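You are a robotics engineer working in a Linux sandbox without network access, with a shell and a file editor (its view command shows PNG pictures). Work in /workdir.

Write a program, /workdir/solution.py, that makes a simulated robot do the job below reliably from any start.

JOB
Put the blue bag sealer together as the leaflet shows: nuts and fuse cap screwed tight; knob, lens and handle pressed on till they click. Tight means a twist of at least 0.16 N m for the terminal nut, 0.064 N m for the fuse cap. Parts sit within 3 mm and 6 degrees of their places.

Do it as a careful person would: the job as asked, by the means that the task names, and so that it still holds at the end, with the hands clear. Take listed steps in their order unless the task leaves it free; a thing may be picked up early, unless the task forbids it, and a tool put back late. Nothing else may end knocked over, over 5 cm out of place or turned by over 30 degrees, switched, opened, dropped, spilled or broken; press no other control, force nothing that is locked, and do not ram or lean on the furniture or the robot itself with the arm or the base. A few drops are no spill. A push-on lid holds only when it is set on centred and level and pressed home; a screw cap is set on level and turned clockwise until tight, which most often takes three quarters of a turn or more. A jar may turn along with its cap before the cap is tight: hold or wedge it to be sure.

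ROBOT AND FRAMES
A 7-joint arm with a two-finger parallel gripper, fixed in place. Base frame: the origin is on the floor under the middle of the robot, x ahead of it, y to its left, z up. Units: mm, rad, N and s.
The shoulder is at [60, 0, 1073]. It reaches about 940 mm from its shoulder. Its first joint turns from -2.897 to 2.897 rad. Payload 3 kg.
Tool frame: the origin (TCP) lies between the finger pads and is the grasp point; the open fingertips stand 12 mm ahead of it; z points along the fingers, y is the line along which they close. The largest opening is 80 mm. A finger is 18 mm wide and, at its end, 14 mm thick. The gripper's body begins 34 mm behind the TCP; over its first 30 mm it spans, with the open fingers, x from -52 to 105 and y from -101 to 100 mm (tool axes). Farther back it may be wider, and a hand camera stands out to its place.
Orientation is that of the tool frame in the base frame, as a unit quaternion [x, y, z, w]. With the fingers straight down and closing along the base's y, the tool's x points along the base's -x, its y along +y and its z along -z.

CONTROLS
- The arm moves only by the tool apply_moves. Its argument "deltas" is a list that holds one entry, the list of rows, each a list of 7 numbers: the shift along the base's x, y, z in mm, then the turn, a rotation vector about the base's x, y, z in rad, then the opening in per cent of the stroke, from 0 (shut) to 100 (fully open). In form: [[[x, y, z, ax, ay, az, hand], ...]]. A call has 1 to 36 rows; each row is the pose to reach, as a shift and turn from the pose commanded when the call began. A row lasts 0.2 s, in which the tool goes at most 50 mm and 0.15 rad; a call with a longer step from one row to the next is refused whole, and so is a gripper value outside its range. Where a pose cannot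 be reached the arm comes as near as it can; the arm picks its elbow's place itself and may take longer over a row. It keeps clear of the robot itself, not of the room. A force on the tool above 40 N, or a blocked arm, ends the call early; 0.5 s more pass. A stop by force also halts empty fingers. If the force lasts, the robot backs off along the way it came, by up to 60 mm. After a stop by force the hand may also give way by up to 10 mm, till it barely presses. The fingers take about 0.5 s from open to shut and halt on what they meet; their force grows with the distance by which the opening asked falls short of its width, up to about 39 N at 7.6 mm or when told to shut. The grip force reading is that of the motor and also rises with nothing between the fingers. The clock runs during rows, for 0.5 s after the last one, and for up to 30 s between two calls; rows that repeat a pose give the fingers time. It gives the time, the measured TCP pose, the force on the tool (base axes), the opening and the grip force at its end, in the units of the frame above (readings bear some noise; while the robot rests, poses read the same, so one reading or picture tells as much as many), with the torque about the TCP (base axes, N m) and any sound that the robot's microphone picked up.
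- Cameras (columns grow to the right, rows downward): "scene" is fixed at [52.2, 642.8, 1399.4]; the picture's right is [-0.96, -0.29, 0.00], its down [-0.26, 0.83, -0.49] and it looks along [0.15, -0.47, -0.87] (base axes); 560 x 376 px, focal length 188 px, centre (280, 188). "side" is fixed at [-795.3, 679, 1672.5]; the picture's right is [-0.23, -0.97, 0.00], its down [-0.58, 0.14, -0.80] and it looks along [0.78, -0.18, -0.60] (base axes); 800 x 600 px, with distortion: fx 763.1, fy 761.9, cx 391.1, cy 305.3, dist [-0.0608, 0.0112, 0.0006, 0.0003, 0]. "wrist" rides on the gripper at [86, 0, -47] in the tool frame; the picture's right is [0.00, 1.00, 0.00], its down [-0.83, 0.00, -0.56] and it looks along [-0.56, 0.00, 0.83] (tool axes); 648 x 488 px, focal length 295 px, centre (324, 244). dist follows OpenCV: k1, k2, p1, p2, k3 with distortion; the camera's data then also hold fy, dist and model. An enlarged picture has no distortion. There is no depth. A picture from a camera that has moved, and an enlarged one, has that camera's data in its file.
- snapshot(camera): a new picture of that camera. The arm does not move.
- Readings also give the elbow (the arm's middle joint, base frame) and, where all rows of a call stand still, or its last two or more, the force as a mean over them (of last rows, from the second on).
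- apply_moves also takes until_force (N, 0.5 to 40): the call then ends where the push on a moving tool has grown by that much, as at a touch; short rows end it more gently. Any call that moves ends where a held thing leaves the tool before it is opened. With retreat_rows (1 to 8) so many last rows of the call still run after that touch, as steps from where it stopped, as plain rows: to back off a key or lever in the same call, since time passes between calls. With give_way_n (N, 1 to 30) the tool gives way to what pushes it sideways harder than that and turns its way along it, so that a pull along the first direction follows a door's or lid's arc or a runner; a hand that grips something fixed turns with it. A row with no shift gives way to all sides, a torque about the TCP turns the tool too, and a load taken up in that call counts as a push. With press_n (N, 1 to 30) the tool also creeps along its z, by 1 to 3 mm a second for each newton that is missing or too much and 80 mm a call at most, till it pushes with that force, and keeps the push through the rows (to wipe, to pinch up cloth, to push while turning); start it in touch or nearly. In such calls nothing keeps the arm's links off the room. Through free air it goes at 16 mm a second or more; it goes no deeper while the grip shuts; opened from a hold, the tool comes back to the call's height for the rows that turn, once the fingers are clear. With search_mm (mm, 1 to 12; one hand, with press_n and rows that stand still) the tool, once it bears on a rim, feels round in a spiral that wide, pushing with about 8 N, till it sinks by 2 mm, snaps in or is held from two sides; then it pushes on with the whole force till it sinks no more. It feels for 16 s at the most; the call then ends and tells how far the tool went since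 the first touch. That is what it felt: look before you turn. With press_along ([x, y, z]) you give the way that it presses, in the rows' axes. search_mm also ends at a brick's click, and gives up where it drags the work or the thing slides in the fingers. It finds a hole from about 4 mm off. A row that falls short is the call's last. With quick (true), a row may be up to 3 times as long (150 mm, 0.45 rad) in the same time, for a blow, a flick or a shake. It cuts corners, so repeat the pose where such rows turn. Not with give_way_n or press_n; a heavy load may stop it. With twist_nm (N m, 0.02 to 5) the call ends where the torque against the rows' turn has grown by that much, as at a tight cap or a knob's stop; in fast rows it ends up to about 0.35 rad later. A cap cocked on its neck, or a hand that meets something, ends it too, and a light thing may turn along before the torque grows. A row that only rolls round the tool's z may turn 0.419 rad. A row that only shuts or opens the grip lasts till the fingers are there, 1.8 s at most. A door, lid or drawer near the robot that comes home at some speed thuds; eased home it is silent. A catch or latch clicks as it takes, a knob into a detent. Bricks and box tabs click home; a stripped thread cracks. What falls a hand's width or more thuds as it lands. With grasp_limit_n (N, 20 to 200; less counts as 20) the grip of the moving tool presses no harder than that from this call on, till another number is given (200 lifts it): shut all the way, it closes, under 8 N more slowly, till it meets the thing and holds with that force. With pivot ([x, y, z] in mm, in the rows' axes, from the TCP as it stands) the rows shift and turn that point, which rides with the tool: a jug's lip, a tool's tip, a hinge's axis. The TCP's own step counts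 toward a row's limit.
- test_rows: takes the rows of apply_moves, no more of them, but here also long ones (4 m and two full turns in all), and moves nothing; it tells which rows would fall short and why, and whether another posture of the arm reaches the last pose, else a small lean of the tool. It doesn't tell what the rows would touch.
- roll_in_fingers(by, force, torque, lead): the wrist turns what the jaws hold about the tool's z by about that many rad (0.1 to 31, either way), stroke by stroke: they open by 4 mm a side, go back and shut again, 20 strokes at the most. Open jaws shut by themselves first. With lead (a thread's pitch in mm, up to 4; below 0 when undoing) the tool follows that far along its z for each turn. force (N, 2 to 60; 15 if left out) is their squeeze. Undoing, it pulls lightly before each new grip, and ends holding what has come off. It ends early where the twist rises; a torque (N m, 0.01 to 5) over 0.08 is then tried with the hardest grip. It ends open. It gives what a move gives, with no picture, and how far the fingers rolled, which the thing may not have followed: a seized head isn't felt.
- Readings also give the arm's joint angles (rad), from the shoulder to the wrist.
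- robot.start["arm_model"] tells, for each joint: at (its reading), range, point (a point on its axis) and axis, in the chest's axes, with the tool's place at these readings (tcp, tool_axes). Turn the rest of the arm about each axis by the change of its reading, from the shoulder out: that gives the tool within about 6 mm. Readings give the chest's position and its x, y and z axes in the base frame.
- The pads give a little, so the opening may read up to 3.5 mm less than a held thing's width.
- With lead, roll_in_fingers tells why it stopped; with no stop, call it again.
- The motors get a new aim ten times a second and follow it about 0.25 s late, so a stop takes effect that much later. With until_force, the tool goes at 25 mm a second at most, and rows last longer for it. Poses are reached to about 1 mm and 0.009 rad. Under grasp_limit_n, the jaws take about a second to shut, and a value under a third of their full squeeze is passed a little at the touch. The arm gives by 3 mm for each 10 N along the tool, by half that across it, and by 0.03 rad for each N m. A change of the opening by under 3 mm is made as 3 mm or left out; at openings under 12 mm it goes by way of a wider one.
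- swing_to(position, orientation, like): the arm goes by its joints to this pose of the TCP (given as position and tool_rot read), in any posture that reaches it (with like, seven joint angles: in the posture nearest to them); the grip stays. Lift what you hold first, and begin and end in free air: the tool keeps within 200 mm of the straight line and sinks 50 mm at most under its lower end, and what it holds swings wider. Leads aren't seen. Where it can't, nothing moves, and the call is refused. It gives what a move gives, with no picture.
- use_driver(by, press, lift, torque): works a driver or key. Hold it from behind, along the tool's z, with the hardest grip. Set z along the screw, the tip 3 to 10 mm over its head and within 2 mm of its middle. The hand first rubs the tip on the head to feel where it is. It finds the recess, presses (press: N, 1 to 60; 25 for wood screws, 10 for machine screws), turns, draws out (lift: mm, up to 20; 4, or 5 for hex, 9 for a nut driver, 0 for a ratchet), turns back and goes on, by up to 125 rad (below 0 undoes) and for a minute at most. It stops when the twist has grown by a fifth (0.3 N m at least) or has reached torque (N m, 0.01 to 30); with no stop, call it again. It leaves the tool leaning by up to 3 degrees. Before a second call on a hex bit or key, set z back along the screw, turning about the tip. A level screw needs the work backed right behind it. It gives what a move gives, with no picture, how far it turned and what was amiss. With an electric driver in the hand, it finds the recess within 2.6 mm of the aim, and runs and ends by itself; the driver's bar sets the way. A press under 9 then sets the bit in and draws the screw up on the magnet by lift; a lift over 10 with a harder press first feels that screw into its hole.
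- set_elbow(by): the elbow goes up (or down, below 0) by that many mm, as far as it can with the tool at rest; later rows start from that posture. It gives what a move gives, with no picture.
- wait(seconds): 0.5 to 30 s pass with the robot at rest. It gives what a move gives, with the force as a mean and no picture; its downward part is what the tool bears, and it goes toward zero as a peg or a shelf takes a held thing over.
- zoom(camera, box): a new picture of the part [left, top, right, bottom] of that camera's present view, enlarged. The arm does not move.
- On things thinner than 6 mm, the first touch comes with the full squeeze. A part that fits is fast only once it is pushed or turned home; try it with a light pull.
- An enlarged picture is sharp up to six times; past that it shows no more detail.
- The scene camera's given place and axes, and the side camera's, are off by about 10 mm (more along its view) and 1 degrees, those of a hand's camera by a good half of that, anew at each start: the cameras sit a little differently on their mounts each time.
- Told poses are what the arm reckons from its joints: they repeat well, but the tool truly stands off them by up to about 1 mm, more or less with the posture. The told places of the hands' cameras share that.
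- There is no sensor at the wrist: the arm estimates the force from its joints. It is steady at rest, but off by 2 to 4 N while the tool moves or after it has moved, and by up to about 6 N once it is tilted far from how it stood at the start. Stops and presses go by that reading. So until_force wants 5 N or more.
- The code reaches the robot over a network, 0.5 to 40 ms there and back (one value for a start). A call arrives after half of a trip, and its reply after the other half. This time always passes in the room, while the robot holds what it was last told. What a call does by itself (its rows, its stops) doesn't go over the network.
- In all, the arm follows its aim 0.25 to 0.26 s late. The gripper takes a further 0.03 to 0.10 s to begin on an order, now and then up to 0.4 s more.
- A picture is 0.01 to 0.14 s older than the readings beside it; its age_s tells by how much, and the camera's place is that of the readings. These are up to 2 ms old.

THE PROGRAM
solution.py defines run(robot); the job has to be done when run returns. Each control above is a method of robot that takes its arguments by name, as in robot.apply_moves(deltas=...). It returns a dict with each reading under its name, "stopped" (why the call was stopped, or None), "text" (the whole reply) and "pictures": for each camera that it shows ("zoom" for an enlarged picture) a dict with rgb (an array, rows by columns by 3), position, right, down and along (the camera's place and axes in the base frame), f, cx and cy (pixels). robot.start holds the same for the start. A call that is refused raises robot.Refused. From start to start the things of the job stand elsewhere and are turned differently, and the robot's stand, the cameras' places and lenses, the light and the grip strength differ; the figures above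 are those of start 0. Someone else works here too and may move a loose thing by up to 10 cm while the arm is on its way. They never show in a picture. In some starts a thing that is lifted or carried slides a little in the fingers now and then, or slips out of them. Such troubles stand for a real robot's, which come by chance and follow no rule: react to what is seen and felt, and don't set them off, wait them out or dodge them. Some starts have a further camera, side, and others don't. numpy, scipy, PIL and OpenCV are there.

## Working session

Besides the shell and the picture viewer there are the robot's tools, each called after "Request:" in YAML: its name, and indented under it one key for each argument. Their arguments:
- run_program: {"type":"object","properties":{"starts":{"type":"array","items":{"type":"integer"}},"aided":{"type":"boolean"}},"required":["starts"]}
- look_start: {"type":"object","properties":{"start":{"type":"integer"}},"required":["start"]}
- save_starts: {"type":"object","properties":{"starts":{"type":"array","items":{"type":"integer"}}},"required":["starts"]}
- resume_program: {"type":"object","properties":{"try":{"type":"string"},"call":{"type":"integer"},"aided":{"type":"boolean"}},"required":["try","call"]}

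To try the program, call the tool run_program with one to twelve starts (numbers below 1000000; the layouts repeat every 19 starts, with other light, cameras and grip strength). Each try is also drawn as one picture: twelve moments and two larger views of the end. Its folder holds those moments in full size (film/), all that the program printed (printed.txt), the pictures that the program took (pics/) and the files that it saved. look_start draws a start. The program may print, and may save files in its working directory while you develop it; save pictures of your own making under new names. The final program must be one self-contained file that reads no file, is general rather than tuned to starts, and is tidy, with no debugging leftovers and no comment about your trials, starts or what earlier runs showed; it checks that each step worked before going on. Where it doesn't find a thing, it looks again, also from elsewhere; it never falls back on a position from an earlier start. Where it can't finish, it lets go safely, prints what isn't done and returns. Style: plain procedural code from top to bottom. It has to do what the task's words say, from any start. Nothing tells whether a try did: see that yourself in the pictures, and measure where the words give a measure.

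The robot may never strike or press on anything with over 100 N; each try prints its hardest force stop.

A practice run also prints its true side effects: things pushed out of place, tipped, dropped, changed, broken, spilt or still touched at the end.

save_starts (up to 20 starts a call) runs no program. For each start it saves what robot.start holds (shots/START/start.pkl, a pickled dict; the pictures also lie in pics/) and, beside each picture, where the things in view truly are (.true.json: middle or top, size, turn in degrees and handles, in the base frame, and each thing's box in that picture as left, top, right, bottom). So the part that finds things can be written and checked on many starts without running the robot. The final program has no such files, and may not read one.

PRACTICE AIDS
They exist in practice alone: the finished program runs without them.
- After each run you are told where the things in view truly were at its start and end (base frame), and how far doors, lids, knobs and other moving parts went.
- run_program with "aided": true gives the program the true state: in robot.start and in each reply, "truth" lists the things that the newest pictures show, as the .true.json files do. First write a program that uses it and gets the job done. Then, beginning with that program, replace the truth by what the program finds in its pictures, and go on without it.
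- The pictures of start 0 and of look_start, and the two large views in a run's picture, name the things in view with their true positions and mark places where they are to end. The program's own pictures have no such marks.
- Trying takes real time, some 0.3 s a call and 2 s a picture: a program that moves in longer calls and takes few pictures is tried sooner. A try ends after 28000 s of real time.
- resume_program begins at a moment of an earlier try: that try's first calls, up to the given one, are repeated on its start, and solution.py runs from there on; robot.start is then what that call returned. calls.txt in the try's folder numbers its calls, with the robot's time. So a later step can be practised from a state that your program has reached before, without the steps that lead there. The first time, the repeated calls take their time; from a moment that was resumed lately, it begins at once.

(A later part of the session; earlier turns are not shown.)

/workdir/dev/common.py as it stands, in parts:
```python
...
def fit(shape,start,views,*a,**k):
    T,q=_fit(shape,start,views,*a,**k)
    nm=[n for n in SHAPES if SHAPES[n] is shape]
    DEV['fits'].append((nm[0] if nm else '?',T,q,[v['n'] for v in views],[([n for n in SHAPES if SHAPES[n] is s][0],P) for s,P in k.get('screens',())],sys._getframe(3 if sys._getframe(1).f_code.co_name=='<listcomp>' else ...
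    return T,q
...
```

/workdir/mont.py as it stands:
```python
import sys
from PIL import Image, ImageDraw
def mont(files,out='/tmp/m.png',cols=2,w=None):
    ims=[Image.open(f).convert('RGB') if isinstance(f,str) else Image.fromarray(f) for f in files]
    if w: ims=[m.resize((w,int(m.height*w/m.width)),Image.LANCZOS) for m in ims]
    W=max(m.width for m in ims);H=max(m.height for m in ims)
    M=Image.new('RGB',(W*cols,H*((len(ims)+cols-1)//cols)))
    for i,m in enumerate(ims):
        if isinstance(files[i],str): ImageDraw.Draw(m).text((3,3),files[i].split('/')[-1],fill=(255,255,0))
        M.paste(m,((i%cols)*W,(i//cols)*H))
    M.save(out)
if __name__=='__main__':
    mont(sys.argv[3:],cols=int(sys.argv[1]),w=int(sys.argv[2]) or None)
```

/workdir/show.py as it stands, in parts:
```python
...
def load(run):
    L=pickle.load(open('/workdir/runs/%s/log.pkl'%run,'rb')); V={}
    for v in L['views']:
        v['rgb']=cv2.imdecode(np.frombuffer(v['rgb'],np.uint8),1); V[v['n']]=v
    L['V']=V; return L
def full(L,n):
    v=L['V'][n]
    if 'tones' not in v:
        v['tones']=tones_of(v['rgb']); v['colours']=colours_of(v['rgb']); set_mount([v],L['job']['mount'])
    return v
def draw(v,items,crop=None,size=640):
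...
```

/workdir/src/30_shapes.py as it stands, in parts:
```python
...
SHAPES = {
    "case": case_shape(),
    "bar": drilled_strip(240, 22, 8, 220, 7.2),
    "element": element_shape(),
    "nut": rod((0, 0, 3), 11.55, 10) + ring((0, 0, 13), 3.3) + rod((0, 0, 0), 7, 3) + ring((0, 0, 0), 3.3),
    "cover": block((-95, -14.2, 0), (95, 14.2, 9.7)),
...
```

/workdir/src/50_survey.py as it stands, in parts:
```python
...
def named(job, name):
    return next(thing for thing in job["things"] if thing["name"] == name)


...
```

Request:
run_program:
  starts: [55,0,31,54,60,61,62,63,64,65]
  aided: true

```text
start 55: the program ran to its end; ended at 1226 s after 473 calls; force stops 0; side effects: none; picture: runs/025_start55/film.png
truly, at the start (base frame, mm): blue sealer case middle [529.0, 316.0, 757.0], turned -46.0 degrees; insulating bar middle [142.0, 471.0, 718.0], turned -50.0 degrees; heating element middle [174.0, 498.0, 715.0], turned -50.0 degrees; clamp rail middle [241.0, 555.0, 718.0], turned -50.0 degrees; clamp rail middle [272.0, 580.0, 718.0], turned -50.0 degrees; strip cover middle [207.0, 526.0, 719.0], turned -50.0 degrees; ceramic fuse middle [682.0, -39.0, 722.0], turned -45.0 degrees; blue pressure arm middle [405.0, 238.0, 724.0], turned -38.0 degrees; hinge pin middle [771.0, 49.0, 720.0], turned -45.0 degrees; terminal nut middle [590.0, 46.0, 712.0], turned -45.0 degrees; terminal nut middle [657.0, -57.0, 712.0], turned -68.0 degrees; fuse cap middle [608.0, 99.0, 719.0], turned 63.0 degrees; timer knob middle [677.0, 48.0, 714.0], turned -45.0 degrees; lamp lens middle [839.0, 42.0, 709.0], turned 127.0 degrees; arm handle middle [718.0, 107.0, 716.0], turned -94.0 degrees; knob tray middle [689.0, 53.0, 712.0],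 turned -45.0 degrees
truly, at the end (base frame, mm): blue sealer case middle [527.0, 316.0, 757.0], turned -45.0 degrees; insulating bar middle [560.0, 300.0, 766.0], turned -45.0 degrees; heating element middle [560.0, 300.0, 771.0], turned -46.0 degrees; clamp rail middle [544.0, 285.0, 766.0], turned -45.0 degrees; clamp rail middle [575.0, 315.0, 766.0], turned -45.0 degrees; strip cover middle [559.0, 300.0, 768.0], turned -45.0 degrees; blue pressure arm middle [534.0, 325.0, 795.0], turned -45.0 degrees; hinge pin middle [435.0, 421.0, 797.0], turned -45.0 degrees; terminal nut middle [637.0, 222.0, 778.0], turned -103.0 degrees; terminal nut middle [482.0, 378.0, 778.0], turned -96.0 degrees; fuse cap middle [459.0, 334.0, 784.0], turned -27.0 degrees; timer knob middle [526.0, 266.0, 773.0], turned -74.0 degrees; lamp lens middle [582.0, 209.0, 771.0], turned 36.0 degrees; arm handle middle [612.0, 246.0, 817.0], turned -45.0 degrees; bag sealer leaflet middle [806.0, 283.0, 841.0], turned -45.0 degrees; knob tray middle [689.0, 53.0, 712.0], turned -45.0 degrees

start 0: the program ran to its end; ended at 1922 s after 713 calls; force stops 1, the hardest at 43 N; side effects: knob tray tipped; knob tray on the floor; sealer lens on the floor; sealer pin on the floor; sealer grip on the floor; picture: runs/025_start0/film.png
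truly, at the start (base frame, mm): blue sealer case middle [415.0, 491.0, 757.0], turned -47.0 degrees; insulating bar middle [45.0, 660.0, 718.0], turned -46.0 degrees; heating element middle [75.0, 689.0, 715.0], turned -46.0 degrees; clamp rail middle [139.0, 750.0, 718.0], turned -46.0 degrees; clamp rail middle [168.0, 778.0, 718.0], turned -46.0 degrees; strip cover middle [107.0, 720.0, 719.0], turned -46.0 degrees; ceramic fuse middle [584.0, 143.0, 722.0], turned -45.0 degrees; blue pressure arm middle [281.0, 419.0, 724.0], turned -58.0 degrees; hinge pin middle [672.0, 231.0, 720.0], turned -45.0 degrees; terminal nut middle [575.0, 211.0, 712.0], turned 85.0 degrees; terminal nut middle [544.0, 160.0, 712.0], turned -108.0 degrees; fuse cap middle [672.0, 279.0, 719.0], turned -53.0 degrees; timer knob middle [489.0, 176.0, 715.0], turned -154.0 degrees; lamp lens middle [502.0, 239.0, 713.0], turned 150.0 degrees; arm handle middle [605.0, 308.0, 716.0], turned -45.0 degrees; knob tray middle [591.0, 235.0, 712.0], turned -45.0 degrees
truly, at the end (base frame, mm): blue sealer case middle [417.0, 501.0, 757.0], turned -44.0 degrees; insulating bar middle [450.0, 486.0, 766.0], turned -44.0 degrees; heating element middle [450.0, 485.0, 771.0], turned -44.0 degrees; clamp rail middle [435.0, 469.0, 766.0], turned -44.0 degrees; clamp rail middle [466.0, 500.0, 766.0], turned -44.0 degrees; strip cover middle [450.0, 485.0, 768.0], turned -45.0 degrees; ceramic fuse middle [348.0, 517.0, 778.0], turned -64.0 degrees; blue pressure arm middle [425.0, 510.0, 795.0], turned -44.0 degrees; hinge pin middle [275.0, -12.0, 6.0], turned -155.0 degrees; terminal nut middle [529.0, 408.0, 778.0], turned 26.0 degrees; terminal nut middle [371.0, 562.0, 778.0],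 turned -120.0 degrees; fuse cap middle [349.0, 517.0, 784.0], turned -96.0 degrees; timer knob middle [173.0, -110.0, 57.0], turned -158.0 degrees; lamp lens middle [188.0, -59.0, 7.0], turned -121.0 degrees; arm handle middle [66.0, -342.0, 10.0], turned 17.0 degrees; strip tray middle [106.0, 718.0, 708.0], turned -46.0 degrees
TROUBLE the timer knob is not in sight
TROUBLE the lamp lens is not in sight
TROUBLE the hinge pin is out of reach

start 31: the program ran to its end; ended at 1222 s after 492 calls; force stops 0; side effects: none; picture: runs/025_start31/film.png
truly, at the start (base frame, mm): blue sealer case middle [483.0, 497.0, 757.0], turned -48.0 degrees; insulating bar middle [132.0, 641.0, 718.0], turned -47.0 degrees; heating element middle [162.0, 669.0, 715.0], turned -47.0 degrees; clamp rail middle [227.0, 729.0, 718.0], turned -47.0 degrees; clamp rail middle [256.0, 756.0, 718.0], turned -47.0 degrees; strip cover middle [194.0, 699.0, 719.0], turned -47.0 degrees; ceramic fuse middle [654.0, 127.0, 722.0], turned -47.0 degrees; blue pressure arm middle [416.0, 407.0, 724.0], turned 137.0 degrees; hinge pin middle [746.0, 211.0, 720.0], turned -47.0 degrees; terminal nut middle [675.0, 214.0, 712.0], turned 4.0 degrees; terminal nut middle [593.0, 222.0, 712.0], turned -37.0 degrees; fuse cap middle [709.0, 137.0, 719.0], turned 141.0 degrees; timer knob middle [602.0, 281.0, 714.0], turned 78.0 degrees; lamp lens middle [674.0, 100.0, 713.0], turned 122.0 degrees; arm handle middle [682.0, 291.0, 716.0], turned -47.0 degrees; knob tray middle [665.0, 218.0, 712.0], turned -47.0 degrees
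truly, at the end (base frame, mm): blue sealer case middle [481.0, 497.0, 757.0], turned -48.0 degrees; insulating bar middle [513.0, 479.0, 766.0], turned -48.0 degrees; heating element middle [513.0, 479.0, 771.0], turned -48.0 degrees; clamp rail middle [498.0, 464.0, 766.0], turned -48.0 degrees; clamp rail middle [530.0, 494.0, 766.0], turned -47.0 degrees; strip cover middle [514.0, 480.0, 768.0], turned -47.0 degrees; blue pressure arm middle [490.0, 505.0, 795.0], turned -48.0 degrees; hinge pin middle [395.0, 605.0, 797.0], turned -47.0 degrees; terminal nut middle [440.0, 560.0, 778.0], turned -60.0 degrees; terminal nut middle [588.0, 398.0, 778.0], turned -100.0 degrees; fuse cap middle [414.0, 517.0, 784.0], turned 51.0 degrees; timer knob middle [478.0, 447.0, 773.0], turned 46.0 degrees; lamp lens middle [532.0, 388.0, 771.0], turned 34.0 degrees; arm handle middle [564.0, 423.0, 817.0], turned -49.0 degrees; bag sealer leaflet middle [771.0, 459.0, 841.0], turned -45.0 degrees; knob tray middle [665.0, 218.0, 712.0], turned -47.0 degrees

start 54: the program ran to its end; ended at 1222 s after 493 calls; force stops 0; side effects: none; picture: runs/025_start54/film.png
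truly, at the start (base frame, mm): blue sealer case middle [736.0, 37.0, 757.0], turned -91.0 degrees; insulating bar middle [589.0, 418.0, 718.0], turned -97.0 degrees; heating element middle [631.0, 413.0, 715.0], turned -97.0 degrees; clamp rail middle [718.0, 403.0, 718.0], turned -97.0 degrees; clamp rail middle [757.0, 398.0, 718.0], turned -97.0 degrees; strip cover middle [674.0, 408.0, 719.0], turned -97.0 degrees; ceramic fuse middle [608.0, -339.0, 722.0], turned -87.0 degrees; blue pressure arm middle [589.0, 73.0, 724.0], turned -92.0 degrees; hinge pin middle [733.0, -333.0, 720.0], turned -87.0 degrees; terminal nut middle [649.0, -291.0, 712.0], turned 20.0 degrees; terminal nut middle [623.0, -159.0, 708.0], turned -157.0 degrees; fuse cap middle [673.0, -230.0, 719.0], turned 6.0 degrees; timer knob middle [745.0, -290.0, 714.0], turned -177.0 degrees; lamp lens middle [579.0, -299.0, 713.0], turned 123.0 degrees; arm handle middle [735.0, -230.0, 716.0], turned -87.0 degrees; strip tray middle [672.0, 408.0, 708.0], turned -97.0 degrees
truly, at the end (base frame, mm): blue sealer case middle [735.0, 35.0, 757.0], turned -91.0 degrees; insulating bar middle [747.0, 0.0, 766.0], turned -91.0 degrees; heating element middle [747.0, 0.0, 771.0], turned -91.0 degrees; clamp rail middle [724.0, 0.0, 766.0], turned -91.0 degrees; clamp rail middle [768.0, -1.0, 766.0], turned -91.0 degrees; strip cover middle [746.0, 0.0, 768.0], turned -91.0 degrees; ceramic fuse middle [699.0, 95.0, 778.0], turned -106.0 degrees; blue pressure arm middle [748.0, 35.0, 795.0], turned -91.0 degrees; hinge pin middle [747.0, 172.0, 797.0], turned -91.0 degrees; terminal nut middle [748.0, 110.0, 778.0], turned -25.0 degrees; terminal nut middle [744.0, -110.0, 778.0], turned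 80.0 degrees; fuse cap middle [700.0, 96.0, 784.0], turned -24.0 degrees; timer knob middle [698.0, 1.0, 773.0], turned 108.0 degrees; lamp lens middle [697.0, -79.0, 771.0], turned 125.0 degrees; arm handle middle [746.0, -75.0, 817.0], turned -91.0 degrees; bag sealer leaflet middle [937.0, -180.0, 841.0], turned -91.0 degrees

start 60: the program ran to its end; ended at 1193 s after 482 calls; force stops 0; side effects: none; picture: runs/025_start60/film.png
truly, at the start (base frame, mm): blue sealer case middle [489.0, 492.0, 757.0], turned -46.0 degrees; insulating bar middle [129.0, 640.0, 718.0], turned -44.0 degrees; heating element middle [158.0, 670.0, 715.0], turned -44.0 degrees; clamp rail middle [220.0, 733.0, 718.0], turned -44.0 degrees; clamp rail middle [247.0, 762.0, 718.0], turned -44.0 degrees; strip cover middle [189.0, 701.0, 719.0], turned -44.0 degrees; ceramic fuse middle [650.0, 142.0, 722.0], turned -46.0 degrees; blue pressure arm middle [360.0, 430.0, 724.0], turned -52.0 degrees; hinge pin middle [741.0, 228.0, 720.0], turned -46.0 degrees; terminal nut middle [560.0, 229.0, 712.0], turned -46.0 degrees; terminal nut middle [690.0, 183.0, 712.0], turned -23.0 degrees; fuse cap middle [602.0, 299.0, 719.0], turned 146.0 degrees; timer knob middle [641.0, 212.0, 714.0], turned 114.0 degrees; lamp lens middle [503.0, 242.0, 709.0], turned -147.0 degrees; arm handle middle [675.0, 307.0, 716.0], turned -46.0 degrees; knob tray middle [659.0, 234.0, 712.0], turned -46.0 degrees
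truly, at the end (base frame, mm): blue sealer case middle [487.0, 490.0, 757.0], turned -46.0 degrees; insulating bar middle [520.0, 473.0, 766.0], turned -46.0 degrees; heating element middle [520.0, 473.0, 771.0], turned -46.0 degrees; clamp rail middle [504.0, 458.0, 766.0], turned -46.0 degrees; clamp rail middle [535.0, 488.0, 766.0], turned -46.0 degrees; strip cover middle [520.0, 472.0, 768.0], turned -46.0 degrees; blue pressure arm middle [495.0, 498.0, 795.0], turned -46.0 degrees; hinge pin middle [398.0, 595.0, 797.0], turned -45.0 degrees; terminal nut middle [596.0, 394.0, 778.0], turned -108.0 degrees; terminal nut middle [443.0, 552.0, 778.0], turned -85.0 degrees; fuse cap middle [419.0, 508.0, 784.0], turned 56.0 degrees; timer knob middle [485.0, 440.0, 773.0], turned 82.0 degrees; lamp lens middle [541.0, 382.0, 771.0], turned 122.0 degrees; arm handle middle [572.0, 419.0, 817.0], turned -46.0 degrees; bag sealer leaflet middle [777.0, 456.0, 841.0], turned -46.0 degrees; knob tray middle [659.0, 234.0, 712.0], turned -46.0 degrees

start 61: the program ran to its end; ended at 1041 s after 422 calls; force stops 0; side effects: none; picture: runs/025_start61/film.png
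truly, at the start (base frame, mm): blue sealer case middle [511.0, 451.0, 757.0], turned -39.0 degrees; insulating bar middle [169.0, 574.0, 718.0], turned -44.0 degrees; heating element middle [198.0, 604.0, 715.0], turned -44.0 degrees; clamp rail middle [259.0, 668.0, 718.0], turned -44.0 degrees; clamp rail middle [286.0, 697.0, 718.0], turned -44.0 degrees; strip cover middle [228.0, 636.0, 719.0], turned -44.0 degrees; ceramic fuse middle [682.0, 102.0, 722.0], turned -41.0 degrees; blue pressure arm middle [429.0, 349.0, 724.0], turned -45.0 degrees; hinge pin middle [764.0, 196.0, 720.0], turned -41.0 degrees; terminal nut middle [585.0, 180.0, 712.0], turned -41.0 degrees; terminal nut middle [630.0, 141.0, 712.0], turned -41.0 degrees; fuse cap middle [626.0, 228.0, 719.0], turned -41.0 degrees; timer knob middle [665.0, 175.0, 714.0], turned -68.0 degrees; lamp lens middle [728.0, 115.0, 713.0], turned -26.0 degrees; arm handle middle [692.0, 269.0, 716.0], turned -41.0 degrees; strip tray middle [227.0, 634.0, 708.0], turned -44.0 degrees
truly, at the end (base frame, mm): blue sealer case middle [510.0, 449.0, 757.0], turned -39.0 degrees; insulating bar middle [545.0, 436.0, 766.0], turned -39.0 degrees; heating element middle [545.0, 436.0, 771.0], turned -39.0 degrees; clamp rail middle [259.0, 668.0, 718.0], turned -44.0 degrees; clamp rail middle [286.0, 697.0, 718.0], turned -44.0 degrees; strip cover middle [228.0, 636.0, 719.0], turned -44.0 degrees; ceramic fuse middle [441.0, 459.0, 778.0], turned -69.0 degrees; blue pressure arm middle [518.0, 459.0, 795.0], turned -39.0 degrees; hinge pin middle [410.0, 544.0, 798.0], turned -39.0 degrees; terminal nut middle [585.0, 180.0, 712.0], turned -41.0 degrees; terminal nut middle [630.0, 141.0, 712.0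], turned -41.0 degrees; fuse cap middle [441.0, 459.0, 784.0], turned -71.0 degrees; timer knob middle [514.0, 399.0, 773.0], turned -96.0 degrees; lamp lens middle [576.0, 348.0, 771.0], turned -114.0 degrees; arm handle middle [692.0, 269.0, 716.0], turned -41.0 degrees; knob tray middle [683.0, 194.0, 712.0], turned -41.0 degrees
TROUBLE the heating element does not sit right
TROUBLE the hinge pin is out of reach

start 62: the program ran to its end; ended at 1150 s after 472 calls; force stops 0; side effects: none; picture: runs/025_start62/film.png
truly, at the start (base frame, mm): blue sealer case middle [506.0, 383.0, 757.0], turned -47.0 degrees; insulating bar middle [181.0, 513.0, 718.0], turned -45.0 degrees; heating element middle [211.0, 543.0, 715.0], turned -45.0 degrees; clamp rail middle [273.0, 605.0, 718.0], turned -45.0 degrees; clamp rail middle [301.0, 634.0, 718.0], turned -45.0 degrees; strip cover middle [242.0, 574.0, 719.0], turned -45.0 degrees; blue pressure arm middle [397.0, 291.0, 724.0], turned -38.0 degrees; hinge pin middle [760.0, 111.0, 720.0], turned -50.0 degrees; terminal nut middle [593.0, 116.0, 712.0], turned -107.0 degrees; terminal nut middle [672.0, 131.0, 712.0], turned 161.0 degrees; fuse cap middle [687.0, 67.0, 719.0], turned 91.0 degrees; timer knob middle [748.0, 153.0, 714.0], turned -56.0 degrees; lamp lens middle [668.0, -10.0, 713.0], turned 88.0 degrees; arm handle middle [699.0, 194.0, 716.0], turned -50.0 degrees; strip tray middle [240.0, 573.0, 708.0], turned -45.0 degrees; icing crumb middle [556.0, 641.0, 943.0], turned -45.0 degrees
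truly, at the end (base frame, mm): blue sealer case middle [506.0, 383.0, 757.0], turned -47.0 degrees; insulating bar middle [538.0, 367.0, 766.0], turned -47.0 degrees; heating element middle [538.0, 366.0, 771.0], turned -47.0 degrees; clamp rail middle [522.0, 352.0, 766.0], turned -47.0 degrees; clamp rail middle [554.0, 381.0, 766.0], turned -47.0 degrees; strip cover middle [538.0, 366.0, 768.0], turned -47.0 degrees; blue pressure arm middle [515.0, 392.0, 795.0], turned -47.0 degrees; hinge pin middle [419.0, 491.0, 797.0], turned -46.0 degrees; terminal nut middle [613.0, 285.0, 778.0], turned -167.0 degrees; terminal nut middle [463.0, 446.0, 778.0], turned 102.0 degrees; fuse cap middle [438.0, 403.0, 784.0], turned 60.0 degrees; timer knob middle [503.0, 333.0, 773.0], turned -116.0 degrees; lamp lens middle [558.0, 274.0, 771.0], turned 59.0 degrees; arm handle middle [590.0, 312.0, 817.0], turned -48.0 degrees; bag sealer leaflet middle [806.0, 354.0, 841.0], turned -45.0 degrees; knob tray middle [679.0, 121.0, 712.0], turned -50.0 degrees

start 63: the program ran to its end; ended at 1204 s after 513 calls; force stops 0; side effects: none; picture: runs/025_start63/film.png
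truly, at the start (base frame, mm): blue sealer case middle [436.0, 500.0, 757.0], turned -46.0 degrees; insulating bar middle [87.0, 685.0, 718.0], turned -43.0 degrees; heating element middle [116.0, 715.0, 715.0], turned -43.0 degrees; clamp rail middle [177.0, 779.0, 718.0], turned -43.0 degrees; clamp rail middle [204.0, 809.0, 718.0], turned -43.0 degrees; strip cover middle [146.0, 747.0, 719.0], turned -43.0 degrees; ceramic fuse middle [631.0, 162.0, 722.0], turned -39.0 degrees; blue pressure arm middle [370.0, 412.0, 724.0], turned -43.0 degrees; hinge pin middle [709.0, 259.0, 720.0], turned -39.0 degrees; terminal nut middle [676.0, 192.0, 712.0], turned 92.0 degrees; terminal nut middle [520.0, 176.0, 708.0], turned -96.0 degrees; fuse cap middle [570.0, 286.0, 719.0], turned -39.0 degrees; timer knob middle [617.0, 248.0, 714.0], turned -39.0 degrees; lamp lens middle [660.0, 155.0, 713.0], turned 37.0 degrees; arm handle middle [651.0, 315.0, 716.0], turned 103.0 degrees; knob tray middle [628.0, 255.0, 712.0], turned -39.0 degrees
truly, at the end (base frame, mm): blue sealer case middle [436.0, 500.0, 757.0], turned -47.0 degrees; insulating bar middle [468.0, 483.0, 766.0], turned -47.0 degrees; heating element middle [468.0, 483.0, 771.0], turned -47.0 degrees; clamp rail middle [452.0, 468.0, 766.0], turned -47.0 degrees; clamp rail middle [484.0, 498.0, 766.0], turned -46.0 degrees; strip cover middle [468.0, 484.0, 768.0], turned -46.0 degrees; ceramic fuse middle [368.0, 519.0, 778.0], turned -63.0 degrees; blue pressure arm middle [444.0, 508.0, 795.0], turned -46.0 degrees; hinge pin middle [347.0, 607.0, 797.0], turned -46.0 degrees; terminal nut middle [544.0, 403.0, 778.0], turned -12.0 degrees; terminal nut middle [393.0, 563.0, 778.0],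 turned -136.0 degrees; fuse cap middle [368.0, 519.0, 784.0], turned -69.0 degrees; timer knob middle [434.0, 450.0, 773.0], turned -65.0 degrees; lamp lens middle [489.0, 392.0, 771.0], turned -55.0 degrees; arm handle middle [520.0, 428.0, 817.0], turned 133.0 degrees; bag sealer leaflet middle [735.0, 495.0, 841.0], turned -45.0 degrees

start 64: the program ran to its end; ended at 1188 s after 474 calls; force stops 0; side effects: none; picture: runs/025_start64/film.png
truly, at the start (base frame, mm): blue sealer case middle [455.0, 535.0, 757.0], turned -45.0 degrees; insulating bar middle [82.0, 671.0, 718.0], turned -49.0 degrees; heating element middle [114.0, 699.0, 715.0], turned -49.0 degrees; clamp rail middle [180.0, 757.0, 718.0], turned -49.0 degrees; clamp rail middle [210.0, 783.0, 718.0], turned -49.0 degrees; strip cover middle [147.0, 728.0, 719.0], turned -49.0 degrees; ceramic fuse middle [645.0, 138.0, 722.0], turned -43.0 degrees; blue pressure arm middle [388.0, 401.0, 724.0], turned -36.0 degrees; hinge pin middle [730.0, 229.0, 720.0], turned -43.0 degrees; terminal nut middle [550.0, 219.0, 712.0], turned -43.0 degrees; terminal nut middle [585.0, 165.0, 712.0], turned -179.0 degrees; fuse cap middle [593.0, 265.0, 719.0], turned -43.0 degrees; timer knob middle [637.0, 225.0, 714.0], turned -43.0 degrees; lamp lens middle [603.0, 351.0, 709.0], turned 157.0 degrees; arm handle middle [660.0, 304.0, 716.0], turned -43.0 degrees; knob tray middle [649.0, 230.0, 712.0], turned -43.0 degrees
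truly, at the end (base frame, mm): blue sealer case middle [453.0, 535.0, 757.0], turned -45.0 degrees; insulating bar middle [486.0, 519.0, 766.0], turned -45.0 degrees; heating element middle [485.0, 518.0, 771.0], turned -45.0 degrees; clamp rail middle [470.0, 502.0, 766.0], turned -45.0 degrees; clamp rail middle [501.0, 534.0, 766.0], turned -44.0 degrees; strip cover middle [486.0, 518.0, 768.0], turned -45.0 degrees; blue pressure arm middle [460.0, 543.0, 795.0], turned -45.0 degrees; hinge pin middle [361.0, 639.0, 797.0], turned -45.0 degrees; terminal nut middle [408.0, 596.0, 778.0], turned -99.0 degrees; terminal nut middle [564.0, 440.0, 778.0], turned 139.0 degrees; fuse cap middle [385.0, 552.0, 784.0], turned -73.0 degrees; timer knob middle [452.0, 484.0, 773.0], turned -72.0 degrees; lamp lens middle [508.0, 428.0, 771.0], turned 67.0 degrees; arm handle middle [538.0, 465.0, 817.0], turned -46.0 degrees; bag sealer leaflet middle [743.0, 495.0, 841.0], turned -43.0 degrees; broken biscuit middle [507.0, 779.0, 944.0], turned -45.0 degrees

start 65: the program ran to its end; ended at 1460 s after 665 calls; force stops 0; side effects: none; picture: runs/025_start65/film.png
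truly, at the start (base frame, mm): blue sealer case middle [440.0, 517.0, 757.0], turned -43.0 degrees; insulating bar middle [106.0, 653.0, 718.0], turned -40.0 degrees; heating element middle [133.0, 685.0, 715.0], turned -40.0 degrees; clamp rail middle [190.0, 752.0, 718.0], turned -40.0 degrees; clamp rail middle [215.0, 783.0, 718.0], turned -40.0 degrees; strip cover middle [161.0, 719.0, 719.0], turned -40.0 degrees; ceramic fuse middle [612.0, 174.0, 722.0], turned -45.0 degrees; blue pressure arm middle [368.0, 407.0, 724.0], turned -38.0 degrees; hinge pin middle [700.0, 261.0, 720.0], turned -45.0 degrees; terminal nut middle [509.0, 193.0, 708.0], turned 33.0 degrees; terminal nut middle [573.0, 182.0, 712.0], turned 22.0 degrees; fuse cap middle [530.0, 236.0, 719.0], turned -37.0 degrees; timer knob middle [607.0, 260.0, 714.0], turned -45.0 degrees; lamp lens middle [622.0, 107.0, 709.0], turned 126.0 degrees; arm handle middle [633.0, 339.0, 716.0], turned -45.0 degrees; knob tray middle [619.0, 266.0, 712.0], turned -45.0 degrees
truly, at the end (base frame, mm): blue sealer case middle [441.0, 515.0, 757.0], turned -42.0 degrees; insulating bar middle [476.0, 500.0, 766.0], turned -42.0 degrees; heating element middle [475.0, 501.0, 771.0], turned -42.0 degrees; clamp rail middle [190.0, 752.0, 718.0], turned -40.0 degrees; clamp rail middle [490.0, 516.0, 766.0], turned -42.0 degrees; strip cover middle [475.0, 500.0, 768.0], turned -42.0 degrees; ceramic fuse middle [372.0, 528.0, 778.0], turned -73.0 degrees; blue pressure arm middle [334.0, 402.0, 724.0], turned -43.0 degrees; hinge pin middle [700.0, 261.0, 720.0], turned -45.0 degrees; terminal nut middle [557.0, 427.0, 778.0], turned 5.0 degrees; terminal nut middle [393.0, 574.0, 778.0], turned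 11.0 degrees; fuse cap middle [372.0, 528.0, 784.0], turned -133.0 degrees; timer knob middle [443.0, 465.0, 773.0], turned -73.0 degrees; lamp lens middle [502.0, 411.0, 771.0], turned 51.0 degrees; arm handle middle [633.0, 339.0, 716.0], turned -45.0 degrees; knob tray middle [619.0, 266.0, 712.0], turned -45.0 degrees
TROUBLE the back clamp rail does not sit right
TROUBLE the pressure arm does not sit right
```

```bash
cd /workdir; ./py rep.py 025 5 | grep -v "REGRASP cost 4[123]\|SET_DOWN at \[ *-\?[0-9.]* -15[3-8]\|^ ## pressure arm\|^ ## handle" | cut -c1-140; grep -h "tray#" runs/025_*/dev.txt | paste - - | tr -s ' ' | tr '\n' ';'; grep "## timer" -A14 runs/025_start0/dev.txt | cut -c1-200
```

```text
===== 025_start0
 ## fuse
    held#282 True 0.42 0.63 [3.9 0.1 6. ] [ 0 -120 0] w 5.0
 ## fuse cap
    grip False w 79.9 force 0.1 at [331. 44.5 76.5 heading 1.31 wrist -0.73
 ## timer knob
    #365 apply {} [127.5 -82. 85.6] F [-1.0, -1.5, -0.4] w 0.0 | stopped in row 20: the held thing left the tool
    transport False [127.5 -82. 85.6] 6.1s
    !! LOOK_FOR timer knob
    held#389 True 0.37 0.56 [ 0.7 0.1 -0.3] [ 1 -62 0] w 23.4
    #390 apply {} [ 119.5 -118.2 35.3] F [-3.5, -2.0, -0.4] w 23.8 | stopped in row 7: the force on the tool passed its limit at
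   TROUBLE the timer knob is not in sight
 ## lamp lens
    !! LOOK_FOR lamp lens
   TROUBLE the lamp lens is not in sight
 ## hinge pin
    !! LOOK_FOR hinge pin
    #566 apply {} [-442.1 -22.1 171.9] F [-0.4, 0.6, 0.8] w 79.9 | out of reach, approached as far as the arm can: row 8 (row 8:
    #570 apply {} [-497.5 -25.9 160.2] F [-1.2, 0.6, 0.8] w 79.9 | out of reach, approached as far as the arm can: row 5 (row 5:
    #600 apply {} [-428.7 -9.4 164.4] F [-1.3, 1.4, 1.7] w 79.9 | out of reach, approached as far as the arm can: row 20 (row 20
    #602 apply {} [-432.3 -10.3 164.7] F [0.2, -0.5, 1.8] w 79.9 | out of reach, approached as far as the arm can: row 1 (row 1:
   TROUBLE the hinge pin is out of reach
   END ['timer knob', 'lamp lens', 'hinge pin', 'handle'] real 1971
===== 025_start31
 ## timer knob
    grip False w 79.9 force 0.0 at [240.7 -57.3 65.4 heading 3.13 wrist 1.03
    look#332 False 0.09 0.05 0.08 None at None
    grip False w 79.9 force 0.1 at [240.1 -57.8 154.8 heading 3.13 wrist 1.03
    !! LOOK_FOR timer knob
   END [] real 934
===== 025_start54
 ## terminal nut at the free end
    INSPECT nut False 0.76 0.76 0.34 0.86 [-0.2 0. 6.3] [2 0 0]
    TRUE terminal nut [-75.7 12.4 75. ] yaw 65 tilt 0 [69. 82.]
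    TRUE terminal nut [144.3 12.1 81.1] yaw 201 tilt 0 [75. 88.]
   END [] real 956
===== 025_start55
 ## lamp lens
    !! SHOVE True [414.7 30.2 -0.4] [414.8 -13.8 -0.3]
    grip False w 0.0 force 31.3 at [422.5 -5.1 51.9 heading 1.57 wrist -0.02
    held#460 True 0.64 0.64 [-3. 0.3 1. ] [ 0 -10 0] w 45.2
   END [] real 1000
===== 025_start60
   END [] real 979
===== 025_start61
 ## heating element
    INSPECT element False 0.63 0.63 0.76 0.73 [ 1.5 0.1 -0.7] [ 1 12 14]
    TRUE heating element [36.5 11.3 68.6] yaw 0 tilt 0 [68. 69.]
    grip False w 79.9 force 0.1 at [ 5.5 12.8 124.9 heading 0.00 wrist -2.25
    grip False w 79.9 force 0.1 at [ 3.1 17.3 124.5 heading 0.01 wrist -2.25
    grip False w 79.9 force 0.1 at [ 5.4 9.9 124.8 heading -0.01 wrist -2.26
   TROUBLE the heating element does not sit right
 ## hinge pin
    held#358 False 0.21 0.25 [0. 0. 0.] [0 0 0] w 14.8
    INSPECT pin False 0.60 0.60 0.28 0.28 None
    TRUE hinge pin [-136.9 9.9 95.6] yaw 0 tilt 91 [ 85. 106.]
    !! LOOK_FOR hinge pin
   TROUBLE the hinge pin is out of reach
   END ['heating element', 'terminal nut by the hinge', 'terminal nut at the free end', 'strip cover', 'back clamp rail', 'front
===== 025_start62
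 ## hinge pin
    held#439 False 0.23 0.23 [ 0. 0. -0.] [0 0 0] w 14.4
   END [] real 963
===== 025_start63
 ## timer knob
    held#351 True 0.51 0.62 [-0.5 0. 0.1] [-3 58 0] w 23.5
    held#367 True 0.44 0.66 [ 0. -0. -0.5] [-2 66 1] w 23.5
   END [] real 995
===== 025_start64
   END [] real 955
===== 025_start65
 ## back clamp rail
    INSPECT rail False 0.77 0.77 0.61 0.64 [2. 2.9 2.3] [11 -8 -4]
    TRUE clamp rail [-344.3 7.9 15.4] yaw 2 tilt 0 [12. 21.]
    TRUE clamp rail [35.8 34.1 71.6] yaw 0 tilt 20 [65. 78.]
    held#278 True 0.68 0.93 [ 0.6 -0.1 6.1] [ 0 13 5] w 12.2
    INSPECT rail False 0.75 0.75 0.67 0.63 None
   TROUBLE the back clamp rail does not sit right
 ## fuse cap
    look#410 False 0.00 0.00 0.00 None at None
    grip False w 80.0 force 0.0 at [ 253.2 -146.9 161.8 heading 2.09 wrist 0.10
    !! LOOK_FOR fuse cap
    choice [20. 0. 31.] !! REGRASP cost 34 lean/roll -0.00 0.00 pitch -0.00 head 3.13 swing 0.0 gap 6.5 low 18.5 0.3s
    choice [20. 0. 31.] !! REGRASP cost 34 lean/roll -0.00 0.00 pitch -0.00 head 3.12 swing 0.0 gap 10.3 low 18.5 0.3s
   TROUBLE the pressure arm does not sit right
   END ['back clamp rail', 'front clamp rail', 'pressure arm', 'hinge pin', 'handle'] real 1112
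 tray#362 0.49	 tray#277 0.81; tray#279 0.80	 tray#378 0.66; tray#380 0.81	 tray#140 0.91; tray#142 0.87	 tray#82 0.87; tray#84 0.85	 tray#298 0.82; tray#300 0.70	 tray#297 0.76; tray#299 0.83	 tray#368 0.86; tray#370 0.88	 tray#376 0.85; tray#378 0.87	 tray#76 0.62; tray#78 0.78	 tray#398 0.74; tray#400 0.82	 tray#151 0.64; tray#153 0.82	 tray#511 0.93; tray#513 0.92	;## timer knob
   choice [ 0.  0. 15.] direct cost 1 lean/roll -0.00 0.00 pitch -0.00 head 2.88 swing 0.0 gap 4.8 low 7.9 0.4s
   look#356 True 0.77 0.77 0.77 [0.1 0.5 0. ] [0 0 0] at [ 281.9 -160.1    4.4] [ 1  2 -4]
   choice [ 0.  0. 15.] direct cost 1 lean/roll -0.00 0.00 pitch -0.00 head 2.88 swing 0.0 gap 5.0 low 7.9 0.3s
   look#358 True 0.75 0.75 0.73 [ 0.  -0.  -0.2] [0 0 0] at [ 281.9 -160.1    4.3] [ 1  2 -4]
  grip True w 24.1 force 38.9 at [ 282.1 -160.5   19.6 heading 2.88 wrist 0.88
   tray#362 0.49
   held#364 True 0.57 0.57 [-0.6 -0.   0.1] [8 2 0] w 24.1
  #365 apply {} [127.5 -82.   85.6] F [-1.0, -1.5, -0.4] w 0.0 | stopped in row 20: the held thing left the tool; the commanded pose is now the measured one
   transport False [127.5 -82.   85.6] 6.1s
  !! LOOK_FOR timer knob
   case#372 True 0.53 0.78 [-4.8  7.2 -0.3] [ 0  0 46]
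   hunt [370, 372, 374] [127.8 -82.2   0. ] 70 -> 0.69 [ 149.5 -130.8    4.3] [0 0 0] slant 0.00 6.4s
   hunt [376, 378, 380] [ 149.5 -130.8   12.8] 14 -> 0.73 [ 149.5 -130.9    5.6] [0 0 0] slant 0.00 7.5s
  found [ 149.5 -130.9    5.6] [0 0 0]
```

```bash
cd /workdir; grep "## heating" -A42 runs/025_start61/dev.txt | grep -v "case#\|choice" | cut -c1-170
```

```text
## heating element
   look#45 True 0.69 0.69 0.69 [ 0.3  0.  -0. ] [0 0 2] at [-339.1  -80.5   11.6] [  0   1 -77]
   look#47 True 0.64 0.64 0.59 [0.1 0.  0.1] [0 0 1] at [-339.   -80.5   11.7] [  0   1 -76]
  grip True w 5.0 force 27.9 at [-309.4  -82.5   20.3 heading 3.07 wrist 0.29
   held#52 True 0.69 0.68 [-0.4 -0.1  0.2] [ 0 -6  1] w 5.0
   transport True [65.3 11.7 97.5] 5.1s
   held#55 True 0.88 0.88 [0.1 0.1 0.2] [ 0  1 -1] w 5.0
   held#57 True 0.86 0.85 [ 0.  -0.1 -0.3] [ 0 -3  0] w 5.0
   held#59 True 0.87 0.87 [0.  0.  0.1] [0 0 0] w 5.0
   held#61 True 0.89 0.89 [-0.  -0.  -0.2] [ 0 -1  1] w 5.0
   held#63 True 0.89 0.89 [-0.  -0.  -0.1] [ 0 -1  0] w 5.0
   held#65 True 0.77 0.76 [-0.1  0.1  0.3] [  0 -12  -2] w 5.0
  set_on True [ 0.2 -0.2  4.6]
   seat#70 3.1 0.63 0.63 0.76 0.73 [ 1.5  0.1 -0.7] [ 1 12 14]
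  INSPECT element False 0.63 0.63 0.76 0.73 [ 1.5  0.1 -0.7] [ 1 12 14]
   TRUE heating element [36.5 11.3 68.6] yaw 0 tilt 0 [68. 69.]
   look#72 True 0.80 0.80 0.80 [-1.   0.1  0. ] [ 0  0 -8] at [35.5 12.2 67.3] [ 1 12  6]
   look#74 True 0.73 0.88 0.86 [ 0.1  0.2 -2. ] [ 0  0 -1] at [35.6 12.4 65.3] [ 1 12  4]
  #76 apply {'until_force': 8.0} [ 5.5 13.  80.1] F [-0.2, 1.7, 1.2] w 15.8 | stopped in row 7: touch
  #77 apply {'until_force': 8.0} [ 5.5 13.1 80.1] F [1.0, 0.2, 2.3] w 15.8 | stopped in row 3: touch
  grip False w 79.9 force 0.1 at [  5.5  12.8 124.9 heading 0.00 wrist -2.25
   look#82 True 0.62 0.62 0.86 [-0.1  1.1  0. ] [  0   0 -25] at [35.4 13.4 65.3] [  1  12 -20]
   look#84 True 0.42 0.86 0.87 [-2.5  2.6  0. ] [ 0  0 24] at [33.  16.1 65.3] [ 1 11  4]
  #86 apply {'until_force': 8.0} [ 3.  16.9 79.8] F [-0.2, 1.6, 1.2] w 16.6 | stopped in row 7: touch
  #87 apply {'until_force': 8.0} [ 3.1 17.1 79.8] F [-0.4, -0.6, 0.1] w 16.6 | stopped in row 3: touch
  grip False w 79.9 force 0.1 at [  3.1  17.3 124.5 heading 0.01 wrist -2.25
   look#92 True 0.92 0.92 0.92 [ 2.2 -6.3  0. ] [  0   0 -20] at [35.2  9.8 65.3] [  2  11 -16]
   look#94 True 0.98 0.99 0.99 [ 0.  -0.4 -2. ] [0 0 3] at [35.2  9.4 63.4] [  2  11 -13]
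  #96 apply {'until_force': 8.0} [ 4.8 10.2 80.2] F [-0.5, 0.5, 0.9] w 15.8 | stopped in row 7: touch
```

```bash
cd /workdir; grep "## back clamp" -A32 runs/025_start65/dev.txt | grep -v "case#\|choice" | cut -c1-150; grep "## strip cover" -A22 runs/025_start65/dev.txt | grep "INSPECT\|TRUE\|set_on" | cut -c1-150; grep "## hinge pin" -A24 runs/025_start61/dev.txt | grep "seat#\|set_on"; cat > scratch/t_v.py <<'E'
import sys; sys.argv=['']
exec(open('/workdir/show.py').read().split("if __name__")[0])
L=load('025_start0'); j=L['job']; j=pickle.load(open('/workdir/runs/025_start0/state_9.pkl','rb')); T=named(j,'tray')['pose']; out=[]
for n in (362,364):
    v=full(L,n); P,q=fit(SHAPES['tray'],T,[v],(2,2,.3,.001,.001,.01)); print(n,q); out.append(draw(v,[('tray',P,[])]))
L=load('025_start61'); F=[f for f in L['fits'] if f[0]=='pin' and f[5]=='see_at_seat'][0]; out.append(draw(full(L,F[3][0]),[('pin',F[1],[(SHAPES[s],P) for s,P in F[4]])],True))
L=load('025_start65'); F=[f for f in L['fits'] if f[0]=='rail' and f[5]=='see_at_seat'][1]; out.append(draw(full(L,F[3][0]),[('rail',F[1],[(SHAPES[s],P) for s,P in F[4]])],True))
mont(out,cols=2)
E
./py scratch/t_v.py
```

```text
## back clamp rail
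   look#228 True 0.88 0.88 0.88 [ 0.4 -0.2 -0. ] [0 0 2] at [-347.3   48.3   10.9] [-2  0 34]
   look#230 True 0.89 0.89 0.92 [ 0.  -0.1  0. ] [0 0 0] at [-347.3   48.1   10.9] [-2  0 34]
  grip True w 12.0 force 34.1 at [-307.1   49.9   27.3 heading -3.11 wrist 0.33
   held#235 True 0.87 0.85 [-0.9 -0.1 -0.3] [-1 -2  3] w 12.0
   transport True [ 76.7  33.8 108.1] 7.2s
   held#238 True 0.92 0.92 [0.2 0.  0.1] [ 0 -1  1] w 12.0
   held#240 True 0.95 0.89 [-0.  0. -0.] [0 0 0] w 12.0
  #242 apply {'until_force': 8.0} [76.3 35.1 88. ] F [-0.7, -2.0, -0.1] w 12.0 | stopped in row 3: touch
   held#243 True 0.90 0.84 [-0.  -0.   0.1] [0 2 0] w 12.0
   held#245 True 0.93 0.78 [ 0.  0. -0.] [ 0 -1  0] w 12.0
  #247 apply {'until_force': 8.0} [76.  33.4 86.8] F [-1.9, -2.6, 0.5] w 12.0 | stopped in row 3: touch
   held#248 True 0.92 0.88 [-0.1 -0.   0. ] [0 2 0] w 12.0
   held#250 True 0.95 0.85 [ 0.1 -0.   0. ] [ 0 -2  0] w 12.0
  #252 apply {'until_force': 8.0} [75.9 36.  87.6] F [-1.4, -2.2, 0.4] w 12.0 | stopped in row 3: touch
   held#253 True 0.95 0.79 [ 0.  -0.   0.2] [0 3 1] w 12.0
   held#255 True 0.92 0.89 [-0.1  0.  -0. ] [ 0 -1  0] w 12.0
   held#257 True 0.94 0.89 [-0.   0.  -0.1] [0 1 0] w 12.0
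   held#259 True 0.94 0.88 [ 0. -0.  0.] [0 0 0] w 12.0
   held#261 True 0.94 0.88 [-0.  0. -0.] [0 0 0] w 12.0
   held#263 True 0.94 0.89 [0.  0.  0.1] [0 0 0] w 12.0
  set_on True [-0.3 -1.   8.7]
  set_on True [-0.3 -0.2  2.7]
  INSPECT cover True 0.77 0.77 0.86 0.86 [ 0.1  0.8 -0.2] [ 1  1 -6]
   TRUE strip cover [35.2 11.9 65.5] yaw -1 tilt 0 [61. 71.]
  set_on True [0.3 0.1 0. ]
   seat#363 inf 0.60 0.60 0.28 0.28 None
362 0.5451700621181064
364 0.13385946890621475Traceback (most recent call last):
  File "/workdir/scratch/t_v.py", line 6, in <module>
    L=load('025_start61'); F=[f for f in L['fits'] if f[0]=='pin' and f[5]=='see_at_seat'][0]; out.append(draw(full(L,F[3][0]),[('pin',F[1],[(SHAPES[s],P) for s,P in F[4]])],True))
                             ~~~~~~~~~~~~~~~~~~~~~~~~~~~~~~~~~~~~~~~~~~~~~~~~~~~~~~~~~~~~~^^^
IndexError: list index out of range
```

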